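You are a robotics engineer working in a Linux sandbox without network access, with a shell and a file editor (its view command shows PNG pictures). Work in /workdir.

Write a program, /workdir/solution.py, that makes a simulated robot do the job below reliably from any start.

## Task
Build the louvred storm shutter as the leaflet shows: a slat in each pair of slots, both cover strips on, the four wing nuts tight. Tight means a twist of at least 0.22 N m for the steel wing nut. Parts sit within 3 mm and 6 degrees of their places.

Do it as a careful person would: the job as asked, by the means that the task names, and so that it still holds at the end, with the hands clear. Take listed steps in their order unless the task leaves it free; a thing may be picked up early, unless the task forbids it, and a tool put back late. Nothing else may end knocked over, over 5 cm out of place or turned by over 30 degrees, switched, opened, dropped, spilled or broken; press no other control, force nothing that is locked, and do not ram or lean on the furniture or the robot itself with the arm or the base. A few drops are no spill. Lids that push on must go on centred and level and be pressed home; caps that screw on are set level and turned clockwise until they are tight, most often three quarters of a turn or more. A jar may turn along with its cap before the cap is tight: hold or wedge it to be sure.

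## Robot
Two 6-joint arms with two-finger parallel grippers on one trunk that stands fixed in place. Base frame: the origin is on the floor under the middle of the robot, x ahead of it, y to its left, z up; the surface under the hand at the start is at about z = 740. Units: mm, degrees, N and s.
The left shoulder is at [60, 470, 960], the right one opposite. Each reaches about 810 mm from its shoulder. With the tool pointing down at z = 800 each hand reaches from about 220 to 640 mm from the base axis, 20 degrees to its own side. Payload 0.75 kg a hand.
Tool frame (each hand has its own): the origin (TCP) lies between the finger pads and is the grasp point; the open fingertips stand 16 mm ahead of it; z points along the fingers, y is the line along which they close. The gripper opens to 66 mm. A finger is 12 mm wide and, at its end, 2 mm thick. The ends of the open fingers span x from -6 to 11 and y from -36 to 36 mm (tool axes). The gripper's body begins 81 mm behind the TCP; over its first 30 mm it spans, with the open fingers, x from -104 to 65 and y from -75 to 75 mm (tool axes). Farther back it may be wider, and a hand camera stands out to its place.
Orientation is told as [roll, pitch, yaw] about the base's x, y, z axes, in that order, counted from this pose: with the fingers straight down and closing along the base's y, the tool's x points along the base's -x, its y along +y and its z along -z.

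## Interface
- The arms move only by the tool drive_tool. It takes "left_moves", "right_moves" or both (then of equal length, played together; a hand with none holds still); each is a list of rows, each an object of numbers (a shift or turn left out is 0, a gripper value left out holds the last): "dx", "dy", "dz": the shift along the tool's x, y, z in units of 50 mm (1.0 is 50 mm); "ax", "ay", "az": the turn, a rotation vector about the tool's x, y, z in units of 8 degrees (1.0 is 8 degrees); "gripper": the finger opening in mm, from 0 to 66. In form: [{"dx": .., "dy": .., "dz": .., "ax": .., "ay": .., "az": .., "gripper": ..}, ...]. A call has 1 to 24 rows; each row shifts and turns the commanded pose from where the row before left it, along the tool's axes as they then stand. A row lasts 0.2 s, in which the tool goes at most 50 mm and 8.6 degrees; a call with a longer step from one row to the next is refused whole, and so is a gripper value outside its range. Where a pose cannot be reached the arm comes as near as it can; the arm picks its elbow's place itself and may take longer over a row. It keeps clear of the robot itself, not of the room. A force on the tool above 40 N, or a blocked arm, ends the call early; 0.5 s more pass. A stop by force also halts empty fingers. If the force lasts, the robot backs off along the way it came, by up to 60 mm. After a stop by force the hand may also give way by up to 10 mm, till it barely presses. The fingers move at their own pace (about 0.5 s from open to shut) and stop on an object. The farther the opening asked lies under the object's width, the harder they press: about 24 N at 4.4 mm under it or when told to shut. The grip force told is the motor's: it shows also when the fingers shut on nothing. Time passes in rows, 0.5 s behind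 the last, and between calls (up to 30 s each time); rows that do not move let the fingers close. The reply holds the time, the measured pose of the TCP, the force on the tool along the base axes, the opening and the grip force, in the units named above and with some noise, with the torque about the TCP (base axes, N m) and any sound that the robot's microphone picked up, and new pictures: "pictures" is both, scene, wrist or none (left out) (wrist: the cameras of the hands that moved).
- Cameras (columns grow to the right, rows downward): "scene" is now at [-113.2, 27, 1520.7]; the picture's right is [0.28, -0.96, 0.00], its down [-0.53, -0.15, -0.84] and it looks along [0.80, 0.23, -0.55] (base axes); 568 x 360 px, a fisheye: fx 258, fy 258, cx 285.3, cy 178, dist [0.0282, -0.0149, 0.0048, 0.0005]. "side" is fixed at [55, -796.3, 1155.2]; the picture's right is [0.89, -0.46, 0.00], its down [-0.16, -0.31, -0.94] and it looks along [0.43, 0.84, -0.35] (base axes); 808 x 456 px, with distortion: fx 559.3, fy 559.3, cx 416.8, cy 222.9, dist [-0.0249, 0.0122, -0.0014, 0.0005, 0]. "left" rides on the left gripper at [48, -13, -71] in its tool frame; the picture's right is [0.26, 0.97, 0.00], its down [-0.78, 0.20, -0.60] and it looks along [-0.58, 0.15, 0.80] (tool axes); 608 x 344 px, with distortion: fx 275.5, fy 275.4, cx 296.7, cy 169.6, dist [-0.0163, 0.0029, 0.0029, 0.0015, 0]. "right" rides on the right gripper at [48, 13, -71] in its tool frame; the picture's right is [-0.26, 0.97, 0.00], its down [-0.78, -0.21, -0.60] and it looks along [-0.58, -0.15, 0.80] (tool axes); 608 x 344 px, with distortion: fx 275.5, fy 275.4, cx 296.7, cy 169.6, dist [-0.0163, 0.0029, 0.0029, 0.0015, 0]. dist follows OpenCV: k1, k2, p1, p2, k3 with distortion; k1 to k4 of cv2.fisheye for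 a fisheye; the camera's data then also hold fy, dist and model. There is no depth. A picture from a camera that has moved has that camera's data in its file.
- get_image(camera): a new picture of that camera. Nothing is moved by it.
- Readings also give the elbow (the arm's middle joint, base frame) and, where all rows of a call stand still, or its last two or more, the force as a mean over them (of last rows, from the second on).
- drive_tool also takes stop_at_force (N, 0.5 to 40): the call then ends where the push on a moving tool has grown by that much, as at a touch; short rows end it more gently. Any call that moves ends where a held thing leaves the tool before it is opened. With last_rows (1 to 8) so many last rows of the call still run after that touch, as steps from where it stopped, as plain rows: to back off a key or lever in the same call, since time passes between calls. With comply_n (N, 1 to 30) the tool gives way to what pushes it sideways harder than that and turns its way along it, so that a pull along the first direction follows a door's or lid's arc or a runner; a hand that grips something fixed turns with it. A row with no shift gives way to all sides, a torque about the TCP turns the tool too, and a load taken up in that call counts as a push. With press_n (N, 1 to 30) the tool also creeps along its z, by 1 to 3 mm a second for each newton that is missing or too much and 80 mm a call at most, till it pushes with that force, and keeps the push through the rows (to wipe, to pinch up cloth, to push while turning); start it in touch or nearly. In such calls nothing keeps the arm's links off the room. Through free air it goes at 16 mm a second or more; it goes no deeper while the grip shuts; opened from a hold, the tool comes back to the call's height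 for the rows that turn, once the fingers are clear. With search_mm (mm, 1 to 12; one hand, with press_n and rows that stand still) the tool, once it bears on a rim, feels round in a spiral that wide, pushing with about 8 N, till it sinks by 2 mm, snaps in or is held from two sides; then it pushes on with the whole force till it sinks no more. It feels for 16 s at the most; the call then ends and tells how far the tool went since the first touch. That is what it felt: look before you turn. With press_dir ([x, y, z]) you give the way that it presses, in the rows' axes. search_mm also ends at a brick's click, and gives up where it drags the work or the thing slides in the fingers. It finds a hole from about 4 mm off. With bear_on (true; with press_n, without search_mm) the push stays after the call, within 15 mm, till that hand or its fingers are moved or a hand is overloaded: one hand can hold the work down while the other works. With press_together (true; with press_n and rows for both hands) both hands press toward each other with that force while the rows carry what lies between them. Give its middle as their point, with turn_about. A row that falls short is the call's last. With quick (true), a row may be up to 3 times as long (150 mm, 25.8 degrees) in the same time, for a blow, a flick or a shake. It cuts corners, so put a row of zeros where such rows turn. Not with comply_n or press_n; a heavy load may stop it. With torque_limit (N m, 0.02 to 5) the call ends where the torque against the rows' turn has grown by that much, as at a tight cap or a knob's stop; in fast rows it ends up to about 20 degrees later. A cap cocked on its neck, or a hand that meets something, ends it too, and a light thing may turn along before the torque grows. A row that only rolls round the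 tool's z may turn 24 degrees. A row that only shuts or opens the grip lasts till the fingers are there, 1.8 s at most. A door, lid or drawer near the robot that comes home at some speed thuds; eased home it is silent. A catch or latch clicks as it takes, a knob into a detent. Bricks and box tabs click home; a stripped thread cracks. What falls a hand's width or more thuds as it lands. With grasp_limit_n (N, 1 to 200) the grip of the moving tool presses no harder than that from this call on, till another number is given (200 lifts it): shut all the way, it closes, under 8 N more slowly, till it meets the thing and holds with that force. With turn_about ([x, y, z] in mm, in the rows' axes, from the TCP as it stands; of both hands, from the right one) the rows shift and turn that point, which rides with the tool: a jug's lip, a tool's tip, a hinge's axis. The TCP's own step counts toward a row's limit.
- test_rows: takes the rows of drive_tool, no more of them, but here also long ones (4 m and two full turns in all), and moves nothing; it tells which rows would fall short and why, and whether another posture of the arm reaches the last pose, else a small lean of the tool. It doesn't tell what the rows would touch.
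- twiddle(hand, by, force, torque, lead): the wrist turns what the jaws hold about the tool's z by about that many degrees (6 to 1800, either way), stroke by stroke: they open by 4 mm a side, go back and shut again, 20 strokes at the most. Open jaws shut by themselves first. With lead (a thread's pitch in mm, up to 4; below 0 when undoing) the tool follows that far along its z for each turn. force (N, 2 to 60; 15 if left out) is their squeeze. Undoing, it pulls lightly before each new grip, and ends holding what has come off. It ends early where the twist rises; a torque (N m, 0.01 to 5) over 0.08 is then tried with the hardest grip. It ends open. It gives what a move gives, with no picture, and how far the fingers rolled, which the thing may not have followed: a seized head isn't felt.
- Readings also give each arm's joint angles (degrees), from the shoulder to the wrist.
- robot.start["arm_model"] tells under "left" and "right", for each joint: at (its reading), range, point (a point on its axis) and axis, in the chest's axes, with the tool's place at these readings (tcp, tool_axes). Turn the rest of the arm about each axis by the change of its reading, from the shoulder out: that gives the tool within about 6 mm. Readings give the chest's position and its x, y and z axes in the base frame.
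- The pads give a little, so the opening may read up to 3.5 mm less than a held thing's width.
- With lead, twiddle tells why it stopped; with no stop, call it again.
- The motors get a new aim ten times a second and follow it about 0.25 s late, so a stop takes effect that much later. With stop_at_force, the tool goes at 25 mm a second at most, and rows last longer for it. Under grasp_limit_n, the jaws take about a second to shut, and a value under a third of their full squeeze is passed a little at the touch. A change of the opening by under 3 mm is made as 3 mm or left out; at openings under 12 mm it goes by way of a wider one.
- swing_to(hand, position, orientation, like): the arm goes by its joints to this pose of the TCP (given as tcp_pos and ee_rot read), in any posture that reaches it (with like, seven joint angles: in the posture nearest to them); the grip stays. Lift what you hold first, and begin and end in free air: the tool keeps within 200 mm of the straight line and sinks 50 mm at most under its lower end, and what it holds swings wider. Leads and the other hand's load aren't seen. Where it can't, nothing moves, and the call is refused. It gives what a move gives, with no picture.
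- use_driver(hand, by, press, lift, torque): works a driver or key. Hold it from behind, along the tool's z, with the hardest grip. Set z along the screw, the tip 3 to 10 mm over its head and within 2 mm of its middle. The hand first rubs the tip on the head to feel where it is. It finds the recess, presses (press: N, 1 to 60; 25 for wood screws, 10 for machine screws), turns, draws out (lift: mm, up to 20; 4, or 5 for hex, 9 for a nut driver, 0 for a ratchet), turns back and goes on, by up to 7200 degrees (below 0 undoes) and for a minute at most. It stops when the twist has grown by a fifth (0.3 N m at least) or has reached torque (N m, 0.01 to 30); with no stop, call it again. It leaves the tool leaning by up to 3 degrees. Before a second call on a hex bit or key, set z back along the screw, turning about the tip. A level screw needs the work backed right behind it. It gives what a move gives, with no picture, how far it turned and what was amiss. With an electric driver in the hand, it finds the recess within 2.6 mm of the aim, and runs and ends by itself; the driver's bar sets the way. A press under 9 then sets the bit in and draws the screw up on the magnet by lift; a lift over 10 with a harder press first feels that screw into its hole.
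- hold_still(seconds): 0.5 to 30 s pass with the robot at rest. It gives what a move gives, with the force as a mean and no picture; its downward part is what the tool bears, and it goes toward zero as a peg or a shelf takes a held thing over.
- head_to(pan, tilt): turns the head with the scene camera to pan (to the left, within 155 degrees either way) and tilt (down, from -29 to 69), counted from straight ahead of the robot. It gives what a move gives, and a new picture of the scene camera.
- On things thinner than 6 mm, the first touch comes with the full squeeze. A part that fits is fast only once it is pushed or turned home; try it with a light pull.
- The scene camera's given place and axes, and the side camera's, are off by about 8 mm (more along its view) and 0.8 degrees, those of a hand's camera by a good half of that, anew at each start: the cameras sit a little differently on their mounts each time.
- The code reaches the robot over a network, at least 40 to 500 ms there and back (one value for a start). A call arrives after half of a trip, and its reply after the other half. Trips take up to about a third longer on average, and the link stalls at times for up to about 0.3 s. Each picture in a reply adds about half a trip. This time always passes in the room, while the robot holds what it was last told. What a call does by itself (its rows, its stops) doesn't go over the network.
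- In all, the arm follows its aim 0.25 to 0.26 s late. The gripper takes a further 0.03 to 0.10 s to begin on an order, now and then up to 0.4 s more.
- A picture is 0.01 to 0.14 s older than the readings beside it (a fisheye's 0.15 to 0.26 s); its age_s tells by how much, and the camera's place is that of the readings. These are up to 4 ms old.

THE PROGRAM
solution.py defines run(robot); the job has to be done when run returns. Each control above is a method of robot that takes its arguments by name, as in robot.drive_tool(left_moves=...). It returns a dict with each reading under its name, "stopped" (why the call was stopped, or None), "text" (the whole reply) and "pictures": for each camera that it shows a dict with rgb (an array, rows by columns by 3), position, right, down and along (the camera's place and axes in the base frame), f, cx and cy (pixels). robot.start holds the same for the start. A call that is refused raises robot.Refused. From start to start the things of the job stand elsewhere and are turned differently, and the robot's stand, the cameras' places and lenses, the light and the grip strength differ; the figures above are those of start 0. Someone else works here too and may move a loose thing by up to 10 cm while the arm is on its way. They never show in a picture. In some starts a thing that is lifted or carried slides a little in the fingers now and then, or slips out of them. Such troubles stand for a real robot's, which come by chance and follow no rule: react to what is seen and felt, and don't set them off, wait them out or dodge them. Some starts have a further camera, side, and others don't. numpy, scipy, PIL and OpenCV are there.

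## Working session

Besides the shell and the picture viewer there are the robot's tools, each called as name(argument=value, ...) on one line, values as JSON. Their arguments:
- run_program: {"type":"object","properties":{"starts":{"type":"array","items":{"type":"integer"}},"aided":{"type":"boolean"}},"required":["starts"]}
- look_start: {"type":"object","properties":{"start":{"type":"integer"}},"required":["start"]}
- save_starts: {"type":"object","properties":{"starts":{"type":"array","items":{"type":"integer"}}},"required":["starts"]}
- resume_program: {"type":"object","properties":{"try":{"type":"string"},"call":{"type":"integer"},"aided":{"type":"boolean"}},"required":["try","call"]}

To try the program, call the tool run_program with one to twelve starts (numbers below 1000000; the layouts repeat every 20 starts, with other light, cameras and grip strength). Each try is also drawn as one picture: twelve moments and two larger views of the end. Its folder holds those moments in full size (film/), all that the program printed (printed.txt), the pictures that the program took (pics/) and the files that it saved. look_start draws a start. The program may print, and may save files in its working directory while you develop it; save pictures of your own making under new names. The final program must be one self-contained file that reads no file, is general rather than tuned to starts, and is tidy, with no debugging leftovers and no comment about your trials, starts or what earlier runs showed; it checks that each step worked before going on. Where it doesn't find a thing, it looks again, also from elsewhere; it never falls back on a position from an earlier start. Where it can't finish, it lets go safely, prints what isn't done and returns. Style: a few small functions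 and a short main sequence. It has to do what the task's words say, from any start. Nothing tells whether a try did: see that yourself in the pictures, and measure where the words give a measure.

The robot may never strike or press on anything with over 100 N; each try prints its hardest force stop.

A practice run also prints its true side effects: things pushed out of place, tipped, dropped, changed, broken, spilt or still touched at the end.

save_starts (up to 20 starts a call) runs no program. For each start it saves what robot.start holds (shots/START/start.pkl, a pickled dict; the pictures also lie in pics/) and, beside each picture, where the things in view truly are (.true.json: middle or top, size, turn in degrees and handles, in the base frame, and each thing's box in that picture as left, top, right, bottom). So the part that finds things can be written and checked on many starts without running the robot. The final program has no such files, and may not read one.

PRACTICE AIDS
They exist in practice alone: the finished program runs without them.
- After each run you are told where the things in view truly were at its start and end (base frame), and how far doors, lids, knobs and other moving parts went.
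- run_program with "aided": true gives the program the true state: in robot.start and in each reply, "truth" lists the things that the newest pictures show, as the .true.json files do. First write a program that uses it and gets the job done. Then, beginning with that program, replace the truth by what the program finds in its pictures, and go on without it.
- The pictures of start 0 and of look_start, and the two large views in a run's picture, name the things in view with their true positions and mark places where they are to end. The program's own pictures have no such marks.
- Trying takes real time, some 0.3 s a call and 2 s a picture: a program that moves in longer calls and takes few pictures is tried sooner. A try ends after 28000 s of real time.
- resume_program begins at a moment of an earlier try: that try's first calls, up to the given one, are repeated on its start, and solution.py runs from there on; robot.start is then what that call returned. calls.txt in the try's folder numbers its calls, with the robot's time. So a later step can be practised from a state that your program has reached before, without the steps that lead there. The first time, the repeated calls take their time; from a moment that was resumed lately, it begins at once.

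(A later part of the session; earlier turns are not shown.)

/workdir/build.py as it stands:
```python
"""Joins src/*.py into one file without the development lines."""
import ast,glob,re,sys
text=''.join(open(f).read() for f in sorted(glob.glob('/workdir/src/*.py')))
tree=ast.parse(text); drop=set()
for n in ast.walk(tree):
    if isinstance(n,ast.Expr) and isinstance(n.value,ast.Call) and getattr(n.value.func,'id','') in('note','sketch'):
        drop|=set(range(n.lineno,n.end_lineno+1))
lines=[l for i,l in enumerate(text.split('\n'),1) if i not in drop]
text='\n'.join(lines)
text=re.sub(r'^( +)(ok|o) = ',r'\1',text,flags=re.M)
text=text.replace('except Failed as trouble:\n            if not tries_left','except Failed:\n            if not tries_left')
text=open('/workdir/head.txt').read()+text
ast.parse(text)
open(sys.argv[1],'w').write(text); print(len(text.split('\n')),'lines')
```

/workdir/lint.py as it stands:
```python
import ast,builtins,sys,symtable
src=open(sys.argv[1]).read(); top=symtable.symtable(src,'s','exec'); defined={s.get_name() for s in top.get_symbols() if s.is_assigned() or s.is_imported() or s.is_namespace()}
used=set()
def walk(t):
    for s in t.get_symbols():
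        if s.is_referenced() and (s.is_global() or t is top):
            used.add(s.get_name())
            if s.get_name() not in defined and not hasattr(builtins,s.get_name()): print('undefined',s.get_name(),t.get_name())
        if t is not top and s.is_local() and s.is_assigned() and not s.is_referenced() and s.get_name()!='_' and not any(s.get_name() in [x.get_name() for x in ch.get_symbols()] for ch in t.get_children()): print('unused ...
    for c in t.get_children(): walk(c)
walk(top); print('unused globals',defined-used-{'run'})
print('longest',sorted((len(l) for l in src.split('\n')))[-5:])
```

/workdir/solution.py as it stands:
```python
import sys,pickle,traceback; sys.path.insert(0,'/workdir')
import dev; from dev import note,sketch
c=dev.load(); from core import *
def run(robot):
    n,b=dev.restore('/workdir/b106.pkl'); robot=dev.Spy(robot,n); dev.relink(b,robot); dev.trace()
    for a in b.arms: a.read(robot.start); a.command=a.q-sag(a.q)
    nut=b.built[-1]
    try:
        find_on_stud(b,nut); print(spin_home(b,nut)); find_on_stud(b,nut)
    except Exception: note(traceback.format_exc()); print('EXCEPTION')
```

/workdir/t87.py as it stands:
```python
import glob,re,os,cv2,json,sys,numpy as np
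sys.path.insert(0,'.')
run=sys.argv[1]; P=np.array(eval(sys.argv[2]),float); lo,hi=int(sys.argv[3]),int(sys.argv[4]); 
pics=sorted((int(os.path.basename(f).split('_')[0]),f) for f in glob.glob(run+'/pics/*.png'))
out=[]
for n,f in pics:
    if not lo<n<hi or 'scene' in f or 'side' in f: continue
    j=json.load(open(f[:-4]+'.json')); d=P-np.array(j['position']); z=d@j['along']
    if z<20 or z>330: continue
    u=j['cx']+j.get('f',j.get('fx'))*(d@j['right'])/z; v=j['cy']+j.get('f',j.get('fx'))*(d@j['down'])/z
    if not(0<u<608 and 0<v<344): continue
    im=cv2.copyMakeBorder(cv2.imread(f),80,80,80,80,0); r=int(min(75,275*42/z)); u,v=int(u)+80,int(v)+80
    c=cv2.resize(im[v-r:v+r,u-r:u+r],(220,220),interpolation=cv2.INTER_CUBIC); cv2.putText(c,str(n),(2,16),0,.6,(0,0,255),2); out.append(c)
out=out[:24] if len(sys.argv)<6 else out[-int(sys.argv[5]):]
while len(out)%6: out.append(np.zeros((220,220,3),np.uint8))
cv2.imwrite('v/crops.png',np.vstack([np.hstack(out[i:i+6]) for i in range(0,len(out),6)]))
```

resume_program(try="050_start106", call=1386)

```text
start 106: the program ran to its end; ended at 2588 s after 37 calls; force stops 0; side effects: none; picture: runs/053_start106/film.png
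truly, at the start (base frame, mm): white louvre slat middle [578.0, 367.0, 772.0], turned -105.0 degrees; white louvre slat middle [571.0, 341.0, 772.0], turned -105.0 degrees; white louvre slat middle [564.0, 315.0, 772.0], turned -105.0 degrees; white louvre slat middle [556.0, 289.0, 772.0], turned -105.0 degrees; white louvre slat middle [549.0, 263.0, 772.0], turned -105.0 degrees; white louvre slat middle [542.0, 237.0, 772.0], turned -105.0 degrees; white louvre slat middle [535.0, 211.0, 772.0], turned -105.0 degrees; white louvre slat middle [528.0, 185.0, 772.0], turned -105.0 degrees; yellow cover strip middle [611.0, -352.0, 746.0], turned -2.0 degrees; yellow cover strip middle [496.0, -417.0, 746.0], turned -2.0 degrees; steel wing nut middle [505.0, -615.0, 750.0], turned -119.0 degrees; steel wing nut middle [596.0, -595.0, 750.0], turned -130.0 degrees; steel wing nut middle [314.0, -195.0, 750.0], turned -140.0 degrees; steel wing nut middle [750.0, -461.0, 750.0], turned -81.0 degrees; teal shutter frame middle [490.0, -100.0, 772.0], turned -90.0 degrees; wooden slat holder middle [553.0, 276.0, 751.0], turned -105.0 degrees
truly, at the end (base frame, mm): white louvre slat middle [492.0, -47.0, 763.0], turned 90.0 degrees; white louvre slat middle [492.0, 25.0, 763.0], turned 90.0 degrees; white louvre slat middle [491.0, -11.0, 763.0], turned -90.0 degrees; white louvre slat middle [491.0, -83.0, 763.0], turned 90.0 degrees; white louvre slat middle [491.0, -119.0, 763.0], turned 90.0 degrees; white louvre slat middle [491.0, -155.0, 763.0], turned 90.0 degrees; white louvre slat middle [491.0, -191.0, 763.0], turned -90.0 degrees; white louvre slat middle [490.0, -227.0, 763.0], turned -90.0 degrees; yellow cover strip middle [383.0, -101.0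, 790.0], turned 90.0 degrees; yellow cover strip middle [599.0, -101.0, 790.0], turned -90.0 degrees; steel wing nut middle [505.0, -615.0, 750.0], turned -119.0 degrees; steel wing nut middle [596.0, -595.0, 750.0], turned -130.0 degrees; steel wing nut middle [599.0, 20.0, 806.0], turned 123.0 degrees; steel wing nut middle [750.0, -461.0, 750.0], turned -81.0 degrees; teal shutter frame middle [490.0, -100.0, 772.0], turned -90.0 degrees; leaflet middle [828.0, -89.0, 873.0], turned -97.0 degrees
True
```

```bash
cd /workdir; cp final_v10.py solution.py; d=$(ls -d runs/* | tail -1); cat $d/log.txt | cut -c1-170 | sed 's/  */ /g' | head -70
```

```text
[1464] frame True [-0.16 -2.34 0.3 -0.03 0.1 0.52] 594 0.91 0.98
[1464] on stud [-0.23 0.15 0.23 0.31 -0.36 -0.18] 55.53 128.82 161 0.9 0.93
[1464] arc left 19 [ 0.72 -0.05 -0.69] 10 6
[1479] pinch True 15 [ 0.2 -0.42 1.68]
[1481] STOP drive_tool stopped in row 7 (left hand): the torque grew by the amount asked; the commanded pose is now the measured one
[1481] swing 9 True [-3.71 0.56 -2.27 -0.63 -0.09 -0.13] 13.3 25.2 -0.01 [-1.4 0.6 -1.1]
[1482] tw 1 0 [-3.72 1.45 -1.87 0.12 -0.76 -1.63] 13.6 24.8 0.43 0.45 [-7.2 4.6 5.3]
[1483] tw 2 0 [-3.99 2.22 -1.78 -0.28 -0.83 -1.49] 15.0 24.9 0.44 0.43 [ 4.6 -3.3 1.1]
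[1494] frame True [ 1.32 -2.17 -0.26 -0.01 0.02 0.21] 275 0.4 0.99
[1494] on stud [-0.65 0.16 -0.47 -0.25 0.33 -5.97] 55.06 122.86 166 0.96 0.98
```

```bash
cd /workdir; export OMP_NUM_THREADS=1; cp -r src src_v11; python build.py solution.py; cp solution.py final_v11.py; python -c "import solution"; python lint.py solution.py | tail -2; diff final_v10.py final_v11.py; for d in runs/050_* runs/042_*; do echo $d $(stat -c %y $d/pics/000_left.png | cut -c12-19) $(stat -c %y $d/film.png | cut -c12-19) $(wc -l < $d/calls.txt); done
```

```text
1657 lines
unused globals set()
longest [133, 134, 134, 135, 135]
1535a1536,1545
> def is_down(nut):
>     return nut.pose[2, 3] < STRIP_TOP + 1.3
> 
> 
> def roll_on(bench, arm, end, nut):
>     """Poses in which the wrist alone rolls on from the end of an arc, for a nut that comes tight just there."""
>     rolled = [shift(z=roll / 15) @ end @ shift(3.5) @ turn(roll * Z) @ shift(-3.5) for roll in range(5, 31, 5)]
>     return list(itertools.takewhile(lambda pose: bench.suits(arm, pose, 22, nut), rolled))
> 
> 
1562a1573
>     beyond = roll_on(bench, arm, arc[-1], nut) if is_down(nut) else []
1565c1576
<         if tight := stroke(arm, arc[first:], place[:3, 3]):
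---
>         if tight := stroke(arm, arc[first:] + beyond, place[:3, 3]):
1568c1579
<         if arm.opening < 10:
---
>         if arm.opening < 10 or beyond:
1581c1592
<     for _ in range(6):
---
>     for _ in range(4):
1583c1594
<         if tight and nut.pose[2, 3] < STRIP_TOP + 1.3:
---
>         if tight and is_down(nut):
runs/050_start100 00:00:00 00:00:00 1997
runs/050_start101 00:00:00 00:00:00 1624
runs/050_start103 00:00:00 00:00:00 1791
runs/050_start104 00:00:00 00:00:00 1727
runs/050_start105 00:00:00 00:00:00 1513
runs/050_start106 00:00:00 00:00:00 8176
runs/050_start107 00:00:00 00:00:00 1715
runs/050_start108 00:00:00 00:00:00 1675
runs/050_start110 00:00:00 00:00:00 1802
runs/050_start113 00:00:00 00:00:00 1638
runs/050_start114 00:00:00 00:00:00 1780
runs/050_start139 00:00:00 00:00:00 1908
runs/042_start102 00:00:00 00:00:00 1838
runs/042_start119 00:00:00 00:00:00 1819
runs/042_start92 00:00:00 00:00:00 1893
runs/042_start93 00:00:00 00:00:00 1296
runs/042_start94 00:00:00 00:00:00 2129
runs/042_start95 00:00:00 00:00:00 1673
runs/042_start96 00:00:00 00:00:00 1668
runs/042_start97 00:00:00 00:00:00 1563
runs/042_start98 00:00:00 00:00:00 1406
runs/042_start99 00:00:00 00:00:00 1205
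```

run_program(starts=[109,111,112,115,116,117,118,122,126,133])

```text
start 109: the program ran to its end; ended at 3905 s after 2102 calls; force stops 0; side effects: none; picture: runs/054_start109/film.png
truly, at the start (base frame, mm): white louvre slat middle [414.0, 559.0, 772.0], turned -90.0 degrees; white louvre slat middle [414.0, 532.0, 772.0], turned -90.0 degrees; white louvre slat middle [414.0, 505.0, 772.0], turned -90.0 degrees; white louvre slat middle [415.0, 478.0, 772.0], turned -90.0 degrees; white louvre slat middle [415.0, 451.0, 772.0], turned -90.0 degrees; white louvre slat middle [415.0, 424.0, 772.0], turned -90.0 degrees; white louvre slat middle [415.0, 397.0, 772.0], turned -90.0 degrees; white louvre slat middle [415.0, 370.0, 772.0], turned -90.0 degrees; yellow cover strip middle [505.0, -155.0, 746.0], turned -3.0 degrees; yellow cover strip middle [501.0, -221.0, 746.0], turned 0.0 degrees; steel wing nut middle [592.0, -378.0, 750.0], turned 121.0 degrees; steel wing nut middle [432.0, -272.0, 750.0], turned 7.0 degrees; steel wing nut middle [508.0, -280.0, 750.0], turned -124.0 degrees; steel wing nut middle [398.0, -321.0, 750.0], turned 39.0 degrees; teal shutter frame middle [490.0, 100.0, 772.0], turned -90.0 degrees; wooden slat holder middle [415.0, 464.0, 751.0], turned -90.0 degrees
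truly, at the end (base frame, mm): white louvre slat middle [491.0, 154.0, 763.0], turned -90.0 degrees; white louvre slat middle [490.0, 190.0, 763.0], turned 90.0 degrees; white louvre slat middle [491.0, 10.0, 763.0], turned -90.0 degrees; white louvre slat middle [490.0, 46.0, 763.0], turned -90.0 degrees; white louvre slat middle [491.0, -26.0, 763.0], turned 90.0 degrees; white louvre slat middle [491.0, 82.0, 763.0], turned 90.0 degrees; white louvre slat middle [490.0, 118.0, 763.0], turned 90.0 degrees; white louvre slat middle [490.0, 226.0, 763.0], turned 90.0 degrees; yellow cover strip middle [598.0, 100.0, 790.0], turned 90.0 degrees; yellow cover strip middle [382.0, 101.0, 790.0], turned 90.0 degrees; steel wing nut middle [598.0, -20.0, 806.0], turned -161.0 degrees; steel wing nut middle [598.0, 220.0, 806.0], turned -47.0 degrees; steel wing nut middle [382.0, 221.0, 806.0], turned 170.0 degrees; steel wing nut middle [382.0, -19.0, 806.0], turned -65.0 degrees; wooden slat holder middle [415.0, 464.0, 751.0], turned -90.0 degrees
A try has failed: the slat does not enter its slots.
A try has failed: the slat has slipped out of the fingers.
A try has failed: the cover strip does not go onto its studs.
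A try has failed: the wing nut has slipped out of the fingers.
The shutter is built.

start 111: the program ran to its end; ended at 3097 s after 1576 calls; force stops 0; side effects: none; picture: runs/054_start111/film.png
truly, at the start (base frame, mm): white louvre slat middle [379.0, 405.0, 772.0], turned -80.0 degrees; white louvre slat middle [383.0, 378.0, 772.0], turned -80.0 degrees; white louvre slat middle [388.0, 352.0, 772.0], turned -80.0 degrees; white louvre slat middle [392.0, 325.0, 772.0], turned -80.0 degrees; white louvre slat middle [397.0, 298.0, 772.0], turned -80.0 degrees; white louvre slat middle [401.0, 272.0, 772.0], turned -80.0 degrees; white louvre slat middle [406.0, 245.0, 772.0], turned -80.0 degrees; white louvre slat middle [410.0, 219.0, 772.0], turned -80.0 degrees; yellow cover strip middle [485.0, -300.0, 746.0], turned 0.0 degrees; yellow cover strip middle [614.0, -363.0, 746.0], turned 3.0 degrees; steel wing nut middle [468.0, -578.0, 750.0], turned -152.0 degrees; steel wing nut middle [619.0, -484.0, 750.0], turned 143.0 degrees; steel wing nut middle [523.0, -504.0, 750.0], turned 73.0 degrees; steel wing nut middle [389.0, -436.0, 750.0], turned 31.0 degrees; wooden slat holder middle [394.0, 312.0, 751.0], turned -80.0 degrees; teal shutter frame middle [490.0, -50.0, 772.0], turned -90.0 degrees
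truly, at the end (base frame, mm): white louvre slat middle [488.0, -176.0, 763.0], turned 90.0 degrees; white louvre slat middle [488.0, -140.0, 763.0], turned -90.0 degrees; white louvre slat middle [489.0, -104.0, 763.0], turned -90.0 degrees; white louvre slat middle [489.0, -68.0, 763.0], turned 90.0 degrees; white louvre slat middle [490.0, -32.0, 763.0], turned 90.0 degrees; white louvre slat middle [490.0, 4.0, 763.0], turned -90.0 degrees; white louvre slat middle [489.0, 40.0, 763.0], turned -90.0 degrees; white louvre slat middle [489.0, 76.0, 763.0], turned 90.0 degrees; yellow cover strip middle [598.0, -50.0, 790.0], turned 90.0 degrees; yellow cover strip middle [381.0, -50.0, 790.0], turned -90.0 degrees; steel wing nut middle [598.0, 70.0, 806.0], turned 143.0 degrees; steel wing nut middle [382.0, 70.0, 806.0], turned -127.0 degrees; steel wing nut middle [598.0, -170.0, 806.0], turned 32.0 degrees; steel wing nut middle [382.0, -170.0, 806.0], turned -55.0 degrees; wooden slat holder middle [394.0, 312.0, 751.0], turned -81.0 degrees
A try has failed: the left arm finds no free way.
The shutter is built.

start 112: the program ran to its end; ended at 2898 s after 1588 calls; force stops 0; side effects: none; picture: runs/054_start112/film.png
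truly, at the start (base frame, mm): white louvre slat middle [455.0, 443.0, 772.0], turned -69.0 degrees; white louvre slat middle [464.0, 418.0, 772.0], turned -69.0 degrees; white louvre slat middle [474.0, 393.0, 772.0], turned -69.0 degrees; white louvre slat middle [484.0, 368.0, 772.0], turned -69.0 degrees; white louvre slat middle [494.0, 343.0, 772.0], turned -69.0 degrees; white louvre slat middle [503.0, 317.0, 772.0], turned -69.0 degrees; white louvre slat middle [513.0, 292.0, 772.0], turned -69.0 degrees; white louvre slat middle [523.0, 267.0, 772.0], turned -69.0 degrees; yellow cover strip middle [441.0, -260.0, 746.0], turned -2.0 degrees; yellow cover strip middle [460.0, -338.0, 746.0], turned 0.0 degrees; steel wing nut middle [450.0, -413.0, 750.0], turned -172.0 degrees; steel wing nut middle [364.0, -489.0, 750.0], turned 137.0 degrees; steel wing nut middle [704.0, -302.0, 750.0], turned 25.0 degrees; steel wing nut middle [365.0, -400.0, 750.0], turned 57.0 degrees; teal shutter frame middle [440.0, 0.0, 772.0], turned -90.0 degrees; wooden slat holder middle [489.0, 355.0, 751.0], turned -69.0 degrees
truly, at the end (base frame, mm): white louvre slat middle [440.0, -127.0, 763.0], turned -90.0 degrees; white louvre slat middle [441.0, -55.0, 763.0], turned 90.0 degrees; white louvre slat middle [440.0, -19.0, 763.0], turned 90.0 degrees; white louvre slat middle [441.0, 53.0, 763.0], turned 90.0 degrees; white louvre slat middle [440.0, 125.0, 763.0], turned -90.0 degrees; white louvre slat middle [439.0, 89.0, 763.0], turned -90.0 degrees; white louvre slat middle [440.0, 17.0, 763.0], turned -90.0 degrees; white louvre slat middle [441.0, -91.0, 763.0], turned -90.0 degrees; yellow cover strip middle [333.0, 0.0, 790.0], turned -90.0 degrees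; yellow cover strip middle [548.0, -1.0, 790.0], turned -90.0 degrees; steel wing nut middle [548.0, 120.0, 806.0], turned 142.0 degrees; steel wing nut middle [332.0, 119.0, 806.0], turned 71.0 degrees; steel wing nut middle [332.0, -121.0, 806.0], turned 153.0 degrees; steel wing nut middle [548.0, -120.0, 806.0], turned 175.0 degrees
The shutter is built.

start 115: the program ran to its end; ended at 3151 s after 1590 calls; force stops 0; side effects: none; picture: runs/054_start115/film.png
truly, at the start (base frame, mm): white louvre slat middle [323.0, 418.0, 772.0], turned -101.0 degrees; white louvre slat middle [318.0, 392.0, 772.0], turned -101.0 degrees; white louvre slat middle [313.0, 365.0, 772.0], turned -101.0 degrees; white louvre slat middle [308.0, 339.0, 772.0], turned -101.0 degrees; white louvre slat middle [303.0, 312.0, 772.0], turned -101.0 degrees; white louvre slat middle [298.0, 286.0, 772.0], turned -101.0 degrees; white louvre slat middle [293.0, 259.0, 772.0], turned -101.0 degrees; white louvre slat middle [288.0, 233.0, 772.0], turned -101.0 degrees; yellow cover strip middle [449.0, -304.0, 746.0], turned -2.0 degrees; yellow cover strip middle [422.0, -377.0, 746.0], turned 3.0 degrees; steel wing nut middle [284.0, -484.0, 750.0], turned -103.0 degrees; steel wing nut middle [609.0, -464.0, 750.0], turned 148.0 degrees; steel wing nut middle [461.0, -567.0, 750.0], turned -16.0 degrees; steel wing nut middle [561.0, -174.0, 750.0], turned -94.0 degrees; teal shutter frame middle [390.0, -50.0, 772.0], turned -90.0 degrees; wooden slat holder middle [306.0, 325.0, 751.0], turned -101.0 degrees
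truly, at the end (base frame, mm): white louvre slat middle [390.0, -176.0, 763.0], turned 90.0 degrees; white louvre slat middle [390.0, -140.0, 763.0], turned 90.0 degrees; white louvre slat middle [389.0, -104.0, 763.0], turned -90.0 degrees; white louvre slat middle [391.0, -68.0, 763.0], turned 90.0 degrees; white louvre slat middle [391.0, -32.0, 763.0], turned 90.0 degrees; white louvre slat middle [390.0, 4.0, 763.0], turned 90.0 degrees; white louvre slat middle [390.0, 40.0, 763.0], turned 90.0 degrees; white louvre slat middle [391.0, 76.0, 763.0], turned -90.0 degrees; yellow cover strip middle [282.0, -49.0, 790.0], turned 90.0 degrees; yellow cover strip middle [497.0, -51.0, 790.0], turned -90.0 degrees; steel wing nut middle [281.0, -170.0, 806.0], turned -170.0 degrees; steel wing nut middle [282.0, 70.0, 806.0], turned -71.0 degrees; steel wing nut middle [497.0, -170.0, 806.0], turned -76.0 degrees; steel wing nut middle [498.0, 70.0, 806.0], turned -45.0 degrees; wooden slat holder middle [306.0, 326.0, 751.0], turned -101.0 degrees
The shutter is built.

start 116: the program ran to its end; ended at 3062 s after 1719 calls; force stops 0; side effects: none; picture: runs/054_start116/film.png
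truly, at the start (base frame, mm): white louvre slat middle [424.0, 386.0, 772.0], turned -78.0 degrees; white louvre slat middle [429.0, 359.0, 772.0], turned -78.0 degrees; white louvre slat middle [435.0, 333.0, 772.0], turned -78.0 degrees; white louvre slat middle [441.0, 306.0, 772.0], turned -78.0 degrees; white louvre slat middle [447.0, 280.0, 772.0], turned -78.0 degrees; white louvre slat middle [452.0, 254.0, 772.0], turned -78.0 degrees; white louvre slat middle [458.0, 227.0, 772.0], turned -78.0 degrees; white louvre slat middle [464.0, 201.0, 772.0], turned -78.0 degrees; yellow cover strip middle [487.0, -305.0, 746.0], turned 4.0 degrees; yellow cover strip middle [385.0, -370.0, 746.0], turned 0.0 degrees; steel wing nut middle [631.0, -451.0, 750.0], turned 168.0 degrees; steel wing nut middle [370.0, -457.0, 750.0], turned -32.0 degrees; steel wing nut middle [251.0, -312.0, 750.0], turned -105.0 degrees; steel wing nut middle [260.0, -472.0, 750.0], turned -155.0 degrees; wooden slat holder middle [444.0, 293.0, 751.0], turned -78.0 degrees; teal shutter frame middle [390.0, -50.0, 772.0], turned -90.0 degrees
truly, at the end (base frame, mm): white louvre slat middle [391.0, -176.0, 763.0], turned 90.0 degrees; white louvre slat middle [390.0, -140.0, 763.0], turned -90.0 degrees; white louvre slat middle [391.0, -104.0, 763.0], turned -90.0 degrees; white louvre slat middle [390.0, -68.0, 763.0], turned 90.0 degrees; white louvre slat middle [390.0, -32.0, 763.0], turned -90.0 degrees; white louvre slat middle [391.0, 40.0, 763.0], turned -90.0 degrees; white louvre slat middle [390.0, 76.0, 763.0], turned -90.0 degrees; white louvre slat middle [390.0, 4.0, 763.0], turned 90.0 degrees; yellow cover strip middle [283.0, -49.0, 790.0], turned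 90.0 degrees; yellow cover strip middle [499.0, -49.0, 790.0], turned -90.0 degrees; steel wing nut middle [498.0, -170.0, 806.0], turned -138.0 degrees; steel wing nut middle [498.0, 70.0, 806.0], turned -38.0 degrees; steel wing nut middle [282.0, -170.0, 806.0], turned 134.0 degrees; steel wing nut middle [282.0, 70.0, 806.0], turned 28.0 degrees
The shutter is built.

start 117: the program ran to its end; ended at 3121 s after 1622 calls; force stops 0; side effects: none; picture: runs/054_start117/film.png
truly, at the start (base frame, mm): white louvre slat middle [451.0, 559.0, 772.0], turned -123.0 degrees; white louvre slat middle [436.0, 536.0, 772.0], turned -123.0 degrees; white louvre slat middle [422.0, 513.0, 772.0], turned -123.0 degrees; white louvre slat middle [407.0, 490.0, 772.0], turned -123.0 degrees; white louvre slat middle [393.0, 468.0, 772.0], turned -123.0 degrees; white louvre slat middle [378.0, 445.0, 772.0], turned -123.0 degrees; white louvre slat middle [364.0, 422.0, 772.0], turned -123.0 degrees; white louvre slat middle [349.0, 399.0, 772.0], turned -123.0 degrees; yellow cover strip middle [382.0, -166.0, 746.0], turned 1.0 degrees; yellow cover strip middle [371.0, -238.0, 746.0], turned -1.0 degrees; steel wing nut middle [614.0, -229.0, 750.0], turned -19.0 degrees; steel wing nut middle [579.0, -411.0, 750.0], turned 155.0 degrees; steel wing nut middle [596.0, -296.0, 750.0], turned -27.0 degrees; steel wing nut middle [271.0, -379.0, 750.0], turned 12.0 degrees; teal shutter frame middle [390.0, 100.0, 772.0], turned -90.0 degrees; wooden slat holder middle [400.0, 479.0, 751.0], turned -123.0 degrees
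truly, at the end (base frame, mm): white louvre slat middle [390.0, 225.0, 763.0], turned 90.0 degrees; white louvre slat middle [390.0, 189.0, 763.0], turned 90.0 degrees; white louvre slat middle [391.0, 117.0, 763.0], turned 90.0 degrees; white louvre slat middle [391.0, 81.0, 763.0], turned 90.0 degrees; white louvre slat middle [392.0, 45.0, 763.0], turned 90.0 degrees; white louvre slat middle [392.0, 9.0, 763.0], turned 90.0 degrees; white louvre slat middle [390.0, 153.0, 763.0], turned 90.0 degrees; white louvre slat middle [391.0, -27.0, 763.0], turned 90.0 degrees; yellow cover strip middle [282.0, 100.0, 790.0], turned -90.0 degrees; yellow cover strip middle [498.0, 101.0, 790.0], turned 90.0 degrees; steel wing nut middle [283.0, -21.0, 806.0], turned 127.0 degrees; steel wing nut middle [498.0, 220.0, 806.0], turned -12.0 degrees; steel wing nut middle [499.0, -20.0, 806.0], turned 38.0 degrees; wooden slat holder middle [400.0, 479.0, 751.0], turned -123.0 degrees
The shutter is built.

start 118: the program ran to its end; ended at 2799 s after 1521 calls; force stops 0; side effects: none; picture: runs/054_start118/film.png
truly, at the start (base frame, mm): white louvre slat middle [329.0, 371.0, 772.0], turned -95.0 degrees; white louvre slat middle [327.0, 344.0, 772.0], turned -95.0 degrees; white louvre slat middle [325.0, 317.0, 772.0], turned -95.0 degrees; white louvre slat middle [322.0, 290.0, 772.0], turned -95.0 degrees; white louvre slat middle [320.0, 263.0, 772.0], turned -95.0 degrees; white louvre slat middle [318.0, 237.0, 772.0], turned -95.0 degrees; white louvre slat middle [316.0, 210.0, 772.0], turned -95.0 degrees; white louvre slat middle [313.0, 183.0, 772.0], turned -95.0 degrees; yellow cover strip middle [366.0, -285.0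, 746.0], turned 0.0 degrees; yellow cover strip middle [409.0, -518.0, 746.0], turned 0.0 degrees; steel wing nut middle [381.0, -342.0, 750.0], turned 112.0 degrees; steel wing nut middle [648.0, -335.0, 750.0], turned 103.0 degrees; steel wing nut middle [296.0, -445.0, 750.0], turned 162.0 degrees; steel wing nut middle [637.0, -254.0, 750.0], turned -164.0 degrees; teal shutter frame middle [390.0, -50.0, 772.0], turned -90.0 degrees; wooden slat holder middle [321.0, 277.0, 751.0], turned -95.0 degrees
truly, at the end (base frame, mm): white louvre slat middle [389.0, -177.0, 763.0], turned 90.0 degrees; white louvre slat middle [390.0, -141.0, 763.0], turned 90.0 degrees; white louvre slat middle [390.0, -105.0, 763.0], turned -90.0 degrees; white louvre slat middle [388.0, -69.0, 763.0], turned 90.0 degrees; white louvre slat middle [389.0, -33.0, 763.0], turned 90.0 degrees; white louvre slat middle [389.0, 3.0, 763.0], turned 90.0 degrees; white louvre slat middle [389.0, 39.0, 763.0], turned 90.0 degrees; white louvre slat middle [389.0, 75.0, 763.0], turned 90.0 degrees; yellow cover strip middle [282.0, -50.0, 790.0], turned 90.0 degrees; yellow cover strip middle [497.0, -52.0, 790.0], turned -90.0 degrees; steel wing nut middle [497.0, 69.0, 806.0], turned 129.0 degrees; steel wing nut middle [281.0, -171.0, 806.0], turned 12.0 degrees; steel wing nut middle [497.0, -171.0, 806.0], turned 104.0 degrees; steel wing nut middle [281.0, 69.0, 806.0], turned -104.0 degrees
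The shutter is built.

start 122: the program ran to its end; ended at 3301 s after 1969 calls; force stops 0; side effects: none; picture: runs/054_start122/film.png
truly, at the start (base frame, mm): white louvre slat middle [509.0, 407.0, 772.0], turned -101.0 degrees; white louvre slat middle [504.0, 380.0, 772.0], turned -101.0 degrees; white louvre slat middle [498.0, 354.0, 772.0], turned -101.0 degrees; white louvre slat middle [493.0, 327.0, 772.0], turned -101.0 degrees; white louvre slat middle [488.0, 301.0, 772.0], turned -101.0 degrees; white louvre slat middle [482.0, 274.0, 772.0], turned -101.0 degrees; white louvre slat middle [477.0, 248.0, 772.0], turned -101.0 degrees; white louvre slat middle [472.0, 221.0, 772.0], turned -101.0 degrees; yellow cover strip middle [535.0, -300.0, 746.0], turned 0.0 degrees; yellow cover strip middle [514.0, -363.0, 746.0], turned 2.0 degrees; steel wing nut middle [621.0, -447.0, 750.0], turned 29.0 degrees; steel wing nut middle [483.0, -260.0, 750.0], turned -178.0 degrees; steel wing nut middle [507.0, -580.0, 750.0], turned 113.0 degrees; steel wing nut middle [553.0, -462.0, 750.0], turned -67.0 degrees; wooden slat holder middle [490.0, 314.0, 751.0], turned -101.0 degrees; teal shutter frame middle [540.0, -50.0, 772.0], turned -90.0 degrees
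truly, at the end (base frame, mm): white louvre slat middle [539.0, 40.0, 763.0], turned 90.0 degrees; white louvre slat middle [539.0, 76.0, 763.0], turned 90.0 degrees; white louvre slat middle [539.0, 4.0, 763.0], turned -90.0 degrees; white louvre slat middle [539.0, -32.0, 763.0], turned 90.0 degrees; white louvre slat middle [539.0, -68.0, 763.0], turned -90.0 degrees; white louvre slat middle [539.0, -104.0, 763.0], turned -90.0 degrees; white louvre slat middle [539.0, -140.0, 763.0], turned 90.0 degrees; white louvre slat middle [539.0, -176.0, 763.0], turned 90.0 degrees; yellow cover strip middle [648.0, -49.0, 790.0], turned 90.0 degrees; yellow cover strip middle [433.0, -49.0, 790.0], turned -90.0 degrees; steel wing nut middle [432.0, -170.0, 806.0], turned 105.0 degrees; steel wing nut middle [648.0, -169.0, 806.0], turned 7.0 degrees; steel wing nut middle [432.0, 70.0, 806.0], turned 66.0 degrees
A try has failed: the fingers miss the wing nut.
The shutter is built.

start 126: the program ran to its end; ended at 4007 s after 1869 calls; force stops 0; side effects: none; picture: runs/054_start126/film.png
truly, at the start (base frame, mm): white louvre slat middle [578.0, 367.0, 772.0], turned -105.0 degrees; white louvre slat middle [571.0, 341.0, 772.0], turned -105.0 degrees; white louvre slat middle [564.0, 315.0, 772.0], turned -105.0 degrees; white louvre slat middle [556.0, 289.0, 772.0], turned -105.0 degrees; white louvre slat middle [549.0, 263.0, 772.0], turned -105.0 degrees; white louvre slat middle [542.0, 237.0, 772.0], turned -105.0 degrees; white louvre slat middle [535.0, 211.0, 772.0], turned -105.0 degrees; white louvre slat middle [528.0, 185.0, 772.0], turned -105.0 degrees; yellow cover strip middle [611.0, -352.0, 746.0],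 turned -2.0 degrees; yellow cover strip middle [496.0, -417.0, 746.0], turned -2.0 degrees; steel wing nut middle [505.0, -615.0, 750.0], turned -119.0 degrees; steel wing nut middle [596.0, -595.0, 750.0], turned -130.0 degrees; steel wing nut middle [314.0, -195.0, 750.0], turned -140.0 degrees; steel wing nut middle [750.0, -461.0, 750.0], turned -81.0 degrees; wooden slat holder middle [553.0, 276.0, 751.0], turned -105.0 degrees; teal shutter frame middle [490.0, -100.0, 772.0], turned -90.0 degrees
truly, at the end (base frame, mm): white louvre slat middle [490.0, -46.0, 763.0], turned 90.0 degrees; white louvre slat middle [490.0, 26.0, 763.0], turned 90.0 degrees; white louvre slat middle [489.0, -10.0, 763.0], turned 90.0 degrees; white louvre slat middle [491.0, -82.0, 763.0], turned 90.0 degrees; white louvre slat middle [490.0, -118.0, 763.0], turned -90.0 degrees; white louvre slat middle [491.0, -154.0, 763.0], turned 90.0 degrees; white louvre slat middle [490.0, -190.0, 763.0], turned -90.0 degrees; white louvre slat middle [490.0, -226.0, 763.0], turned -90.0 degrees; yellow cover strip middle [383.0, -99.0, 790.0], turned 90.0 degrees; yellow cover strip middle [598.0, -99.0, 790.0], turned -90.0 degrees; steel wing nut middle [598.0, -220.0, 806.0], turned 164.0 degrees; steel wing nut middle [599.0, 20.0, 806.0], turned 132.0 degrees; steel wing nut middle [382.0, -219.0, 806.0], turned 60.0 degrees
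A try has failed: the left arm is stopped: it cannot go on.
The shutter is built.

start 133: the program ran to its end; ended at 2809 s after 1451 calls; force stops 0; side effects: none; picture: runs/054_start133/film.png
truly, at the start (base frame, mm): white louvre slat middle [355.0, 405.0, 772.0], turned -84.0 degrees; white louvre slat middle [358.0, 379.0, 772.0], turned -84.0 degrees; white louvre slat middle [360.0, 352.0, 772.0], turned -84.0 degrees; white louvre slat middle [363.0, 325.0, 772.0], turned -84.0 degrees; white louvre slat middle [366.0, 298.0, 772.0], turned -84.0 degrees; white louvre slat middle [369.0, 271.0, 772.0], turned -84.0 degrees; white louvre slat middle [372.0, 244.0, 772.0], turned -84.0 degrees; white louvre slat middle [375.0, 218.0, 772.0], turned -84.0 degrees; yellow cover strip middle [418.0, -298.0, 746.0], turned 2.0 degrees; yellow cover strip middle [473.0, -384.0, 746.0], turned 6.0 degrees; steel wing nut middle [591.0, -473.0, 750.0], turned 139.0 degrees; steel wing nut middle [244.0, -96.0, 750.0], turned -76.0 degrees; steel wing nut middle [251.0, -398.0, 750.0], turned -26.0 degrees; steel wing nut middle [599.0, -163.0, 750.0], turned -113.0 degrees; teal shutter frame middle [440.0, -50.0, 772.0], turned -90.0 degrees; wooden slat holder middle [365.0, 311.0, 751.0], turned -84.0 degrees
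truly, at the end (base frame, mm): white louvre slat middle [440.0, -176.0, 763.0], turned 90.0 degrees; white louvre slat middle [441.0, -140.0, 763.0], turned 90.0 degrees; white louvre slat middle [441.0, -104.0, 763.0], turned -90.0 degrees; white louvre slat middle [441.0, -68.0, 763.0], turned 90.0 degrees; white louvre slat middle [440.0, -32.0, 763.0], turned -90.0 degrees; white louvre slat middle [440.0, 4.0, 763.0], turned -90.0 degrees; white louvre slat middle [441.0, 40.0, 763.0], turned -90.0 degrees; white louvre slat middle [439.0, 76.0, 763.0], turned -90.0 degrees; yellow cover strip middle [548.0, -49.0, 790.0], turned -90.0 degrees; yellow cover strip middle [332.0, -49.0, 790.0], turned 90.0 degrees; steel wing nut middle [548.0, -169.0, 806.0], turned 163.0 degrees; steel wing nut middle [332.0, -169.0, 806.0], turned 76.0 degrees; steel wing nut middle [332.0, 71.0, 806.0], turned -108.0 degrees; steel wing nut middle [548.0, 71.0, 806.0], turned -39.0 degrees; wooden slat holder middle [364.0, 312.0, 751.0], turned -84.0 degrees
The shutter is built.
```

```bash
cd /workdir; python t87.py runs/054_start117 "(282,220,806)" 900 9000 6; cp v/crops.png v/c1.png; python t87.py runs/054_start122 "(648,70,806)" 900 9000 6; cp v/crops.png v/c2.png; python t87.py runs/054_start126 "(382,20,806)" 900 9000 6; cp v/crops.png v/c3.png; python -c "
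import cv2,numpy as np
cv2.imwrite('v/crops3.png',np.vstack([cv2.imread(f'v/c{i}.png') for i in (1,2,3)]))"; cmp solution.py final_v11.py && cmp solution.py runs/054_start126/solution.py && echo same; grep -nE "open\(|pickle|note\(|sketch|truth" solution.py
```

```text
same
574:    def open(self):
985:        arm.open()
1015:                    arm.open()
1170:    arm.open()
```

View /workdir/v/crops3.png

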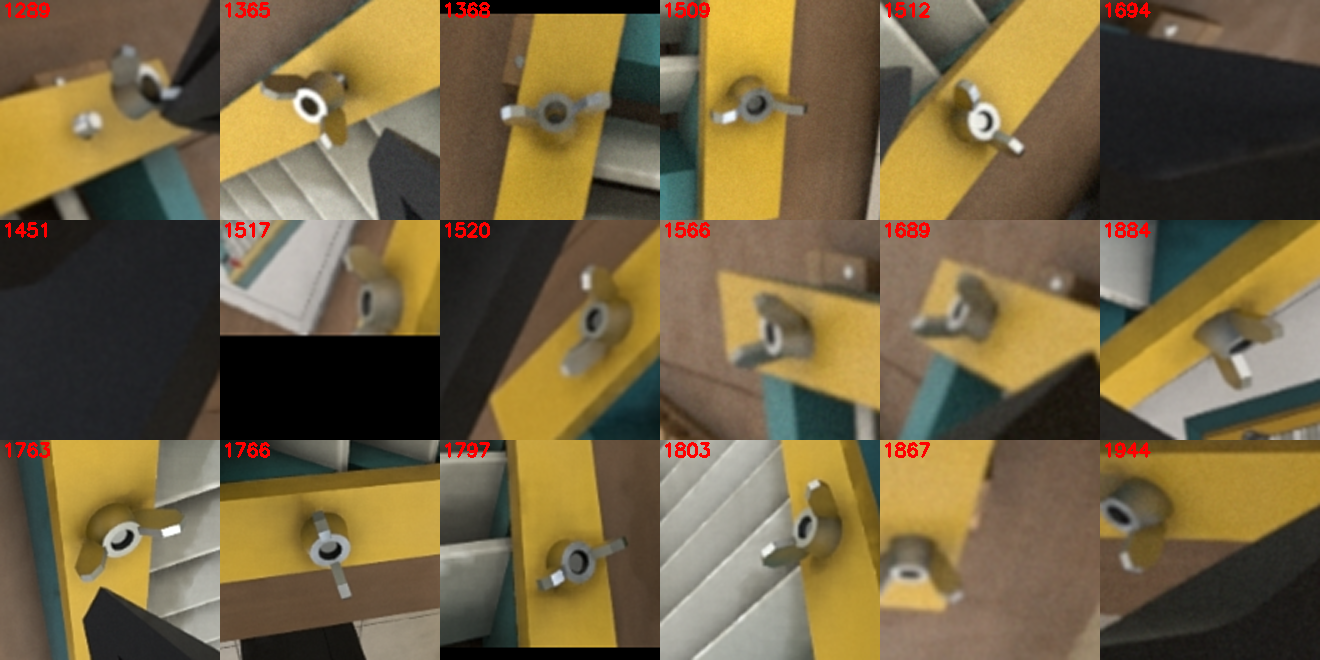

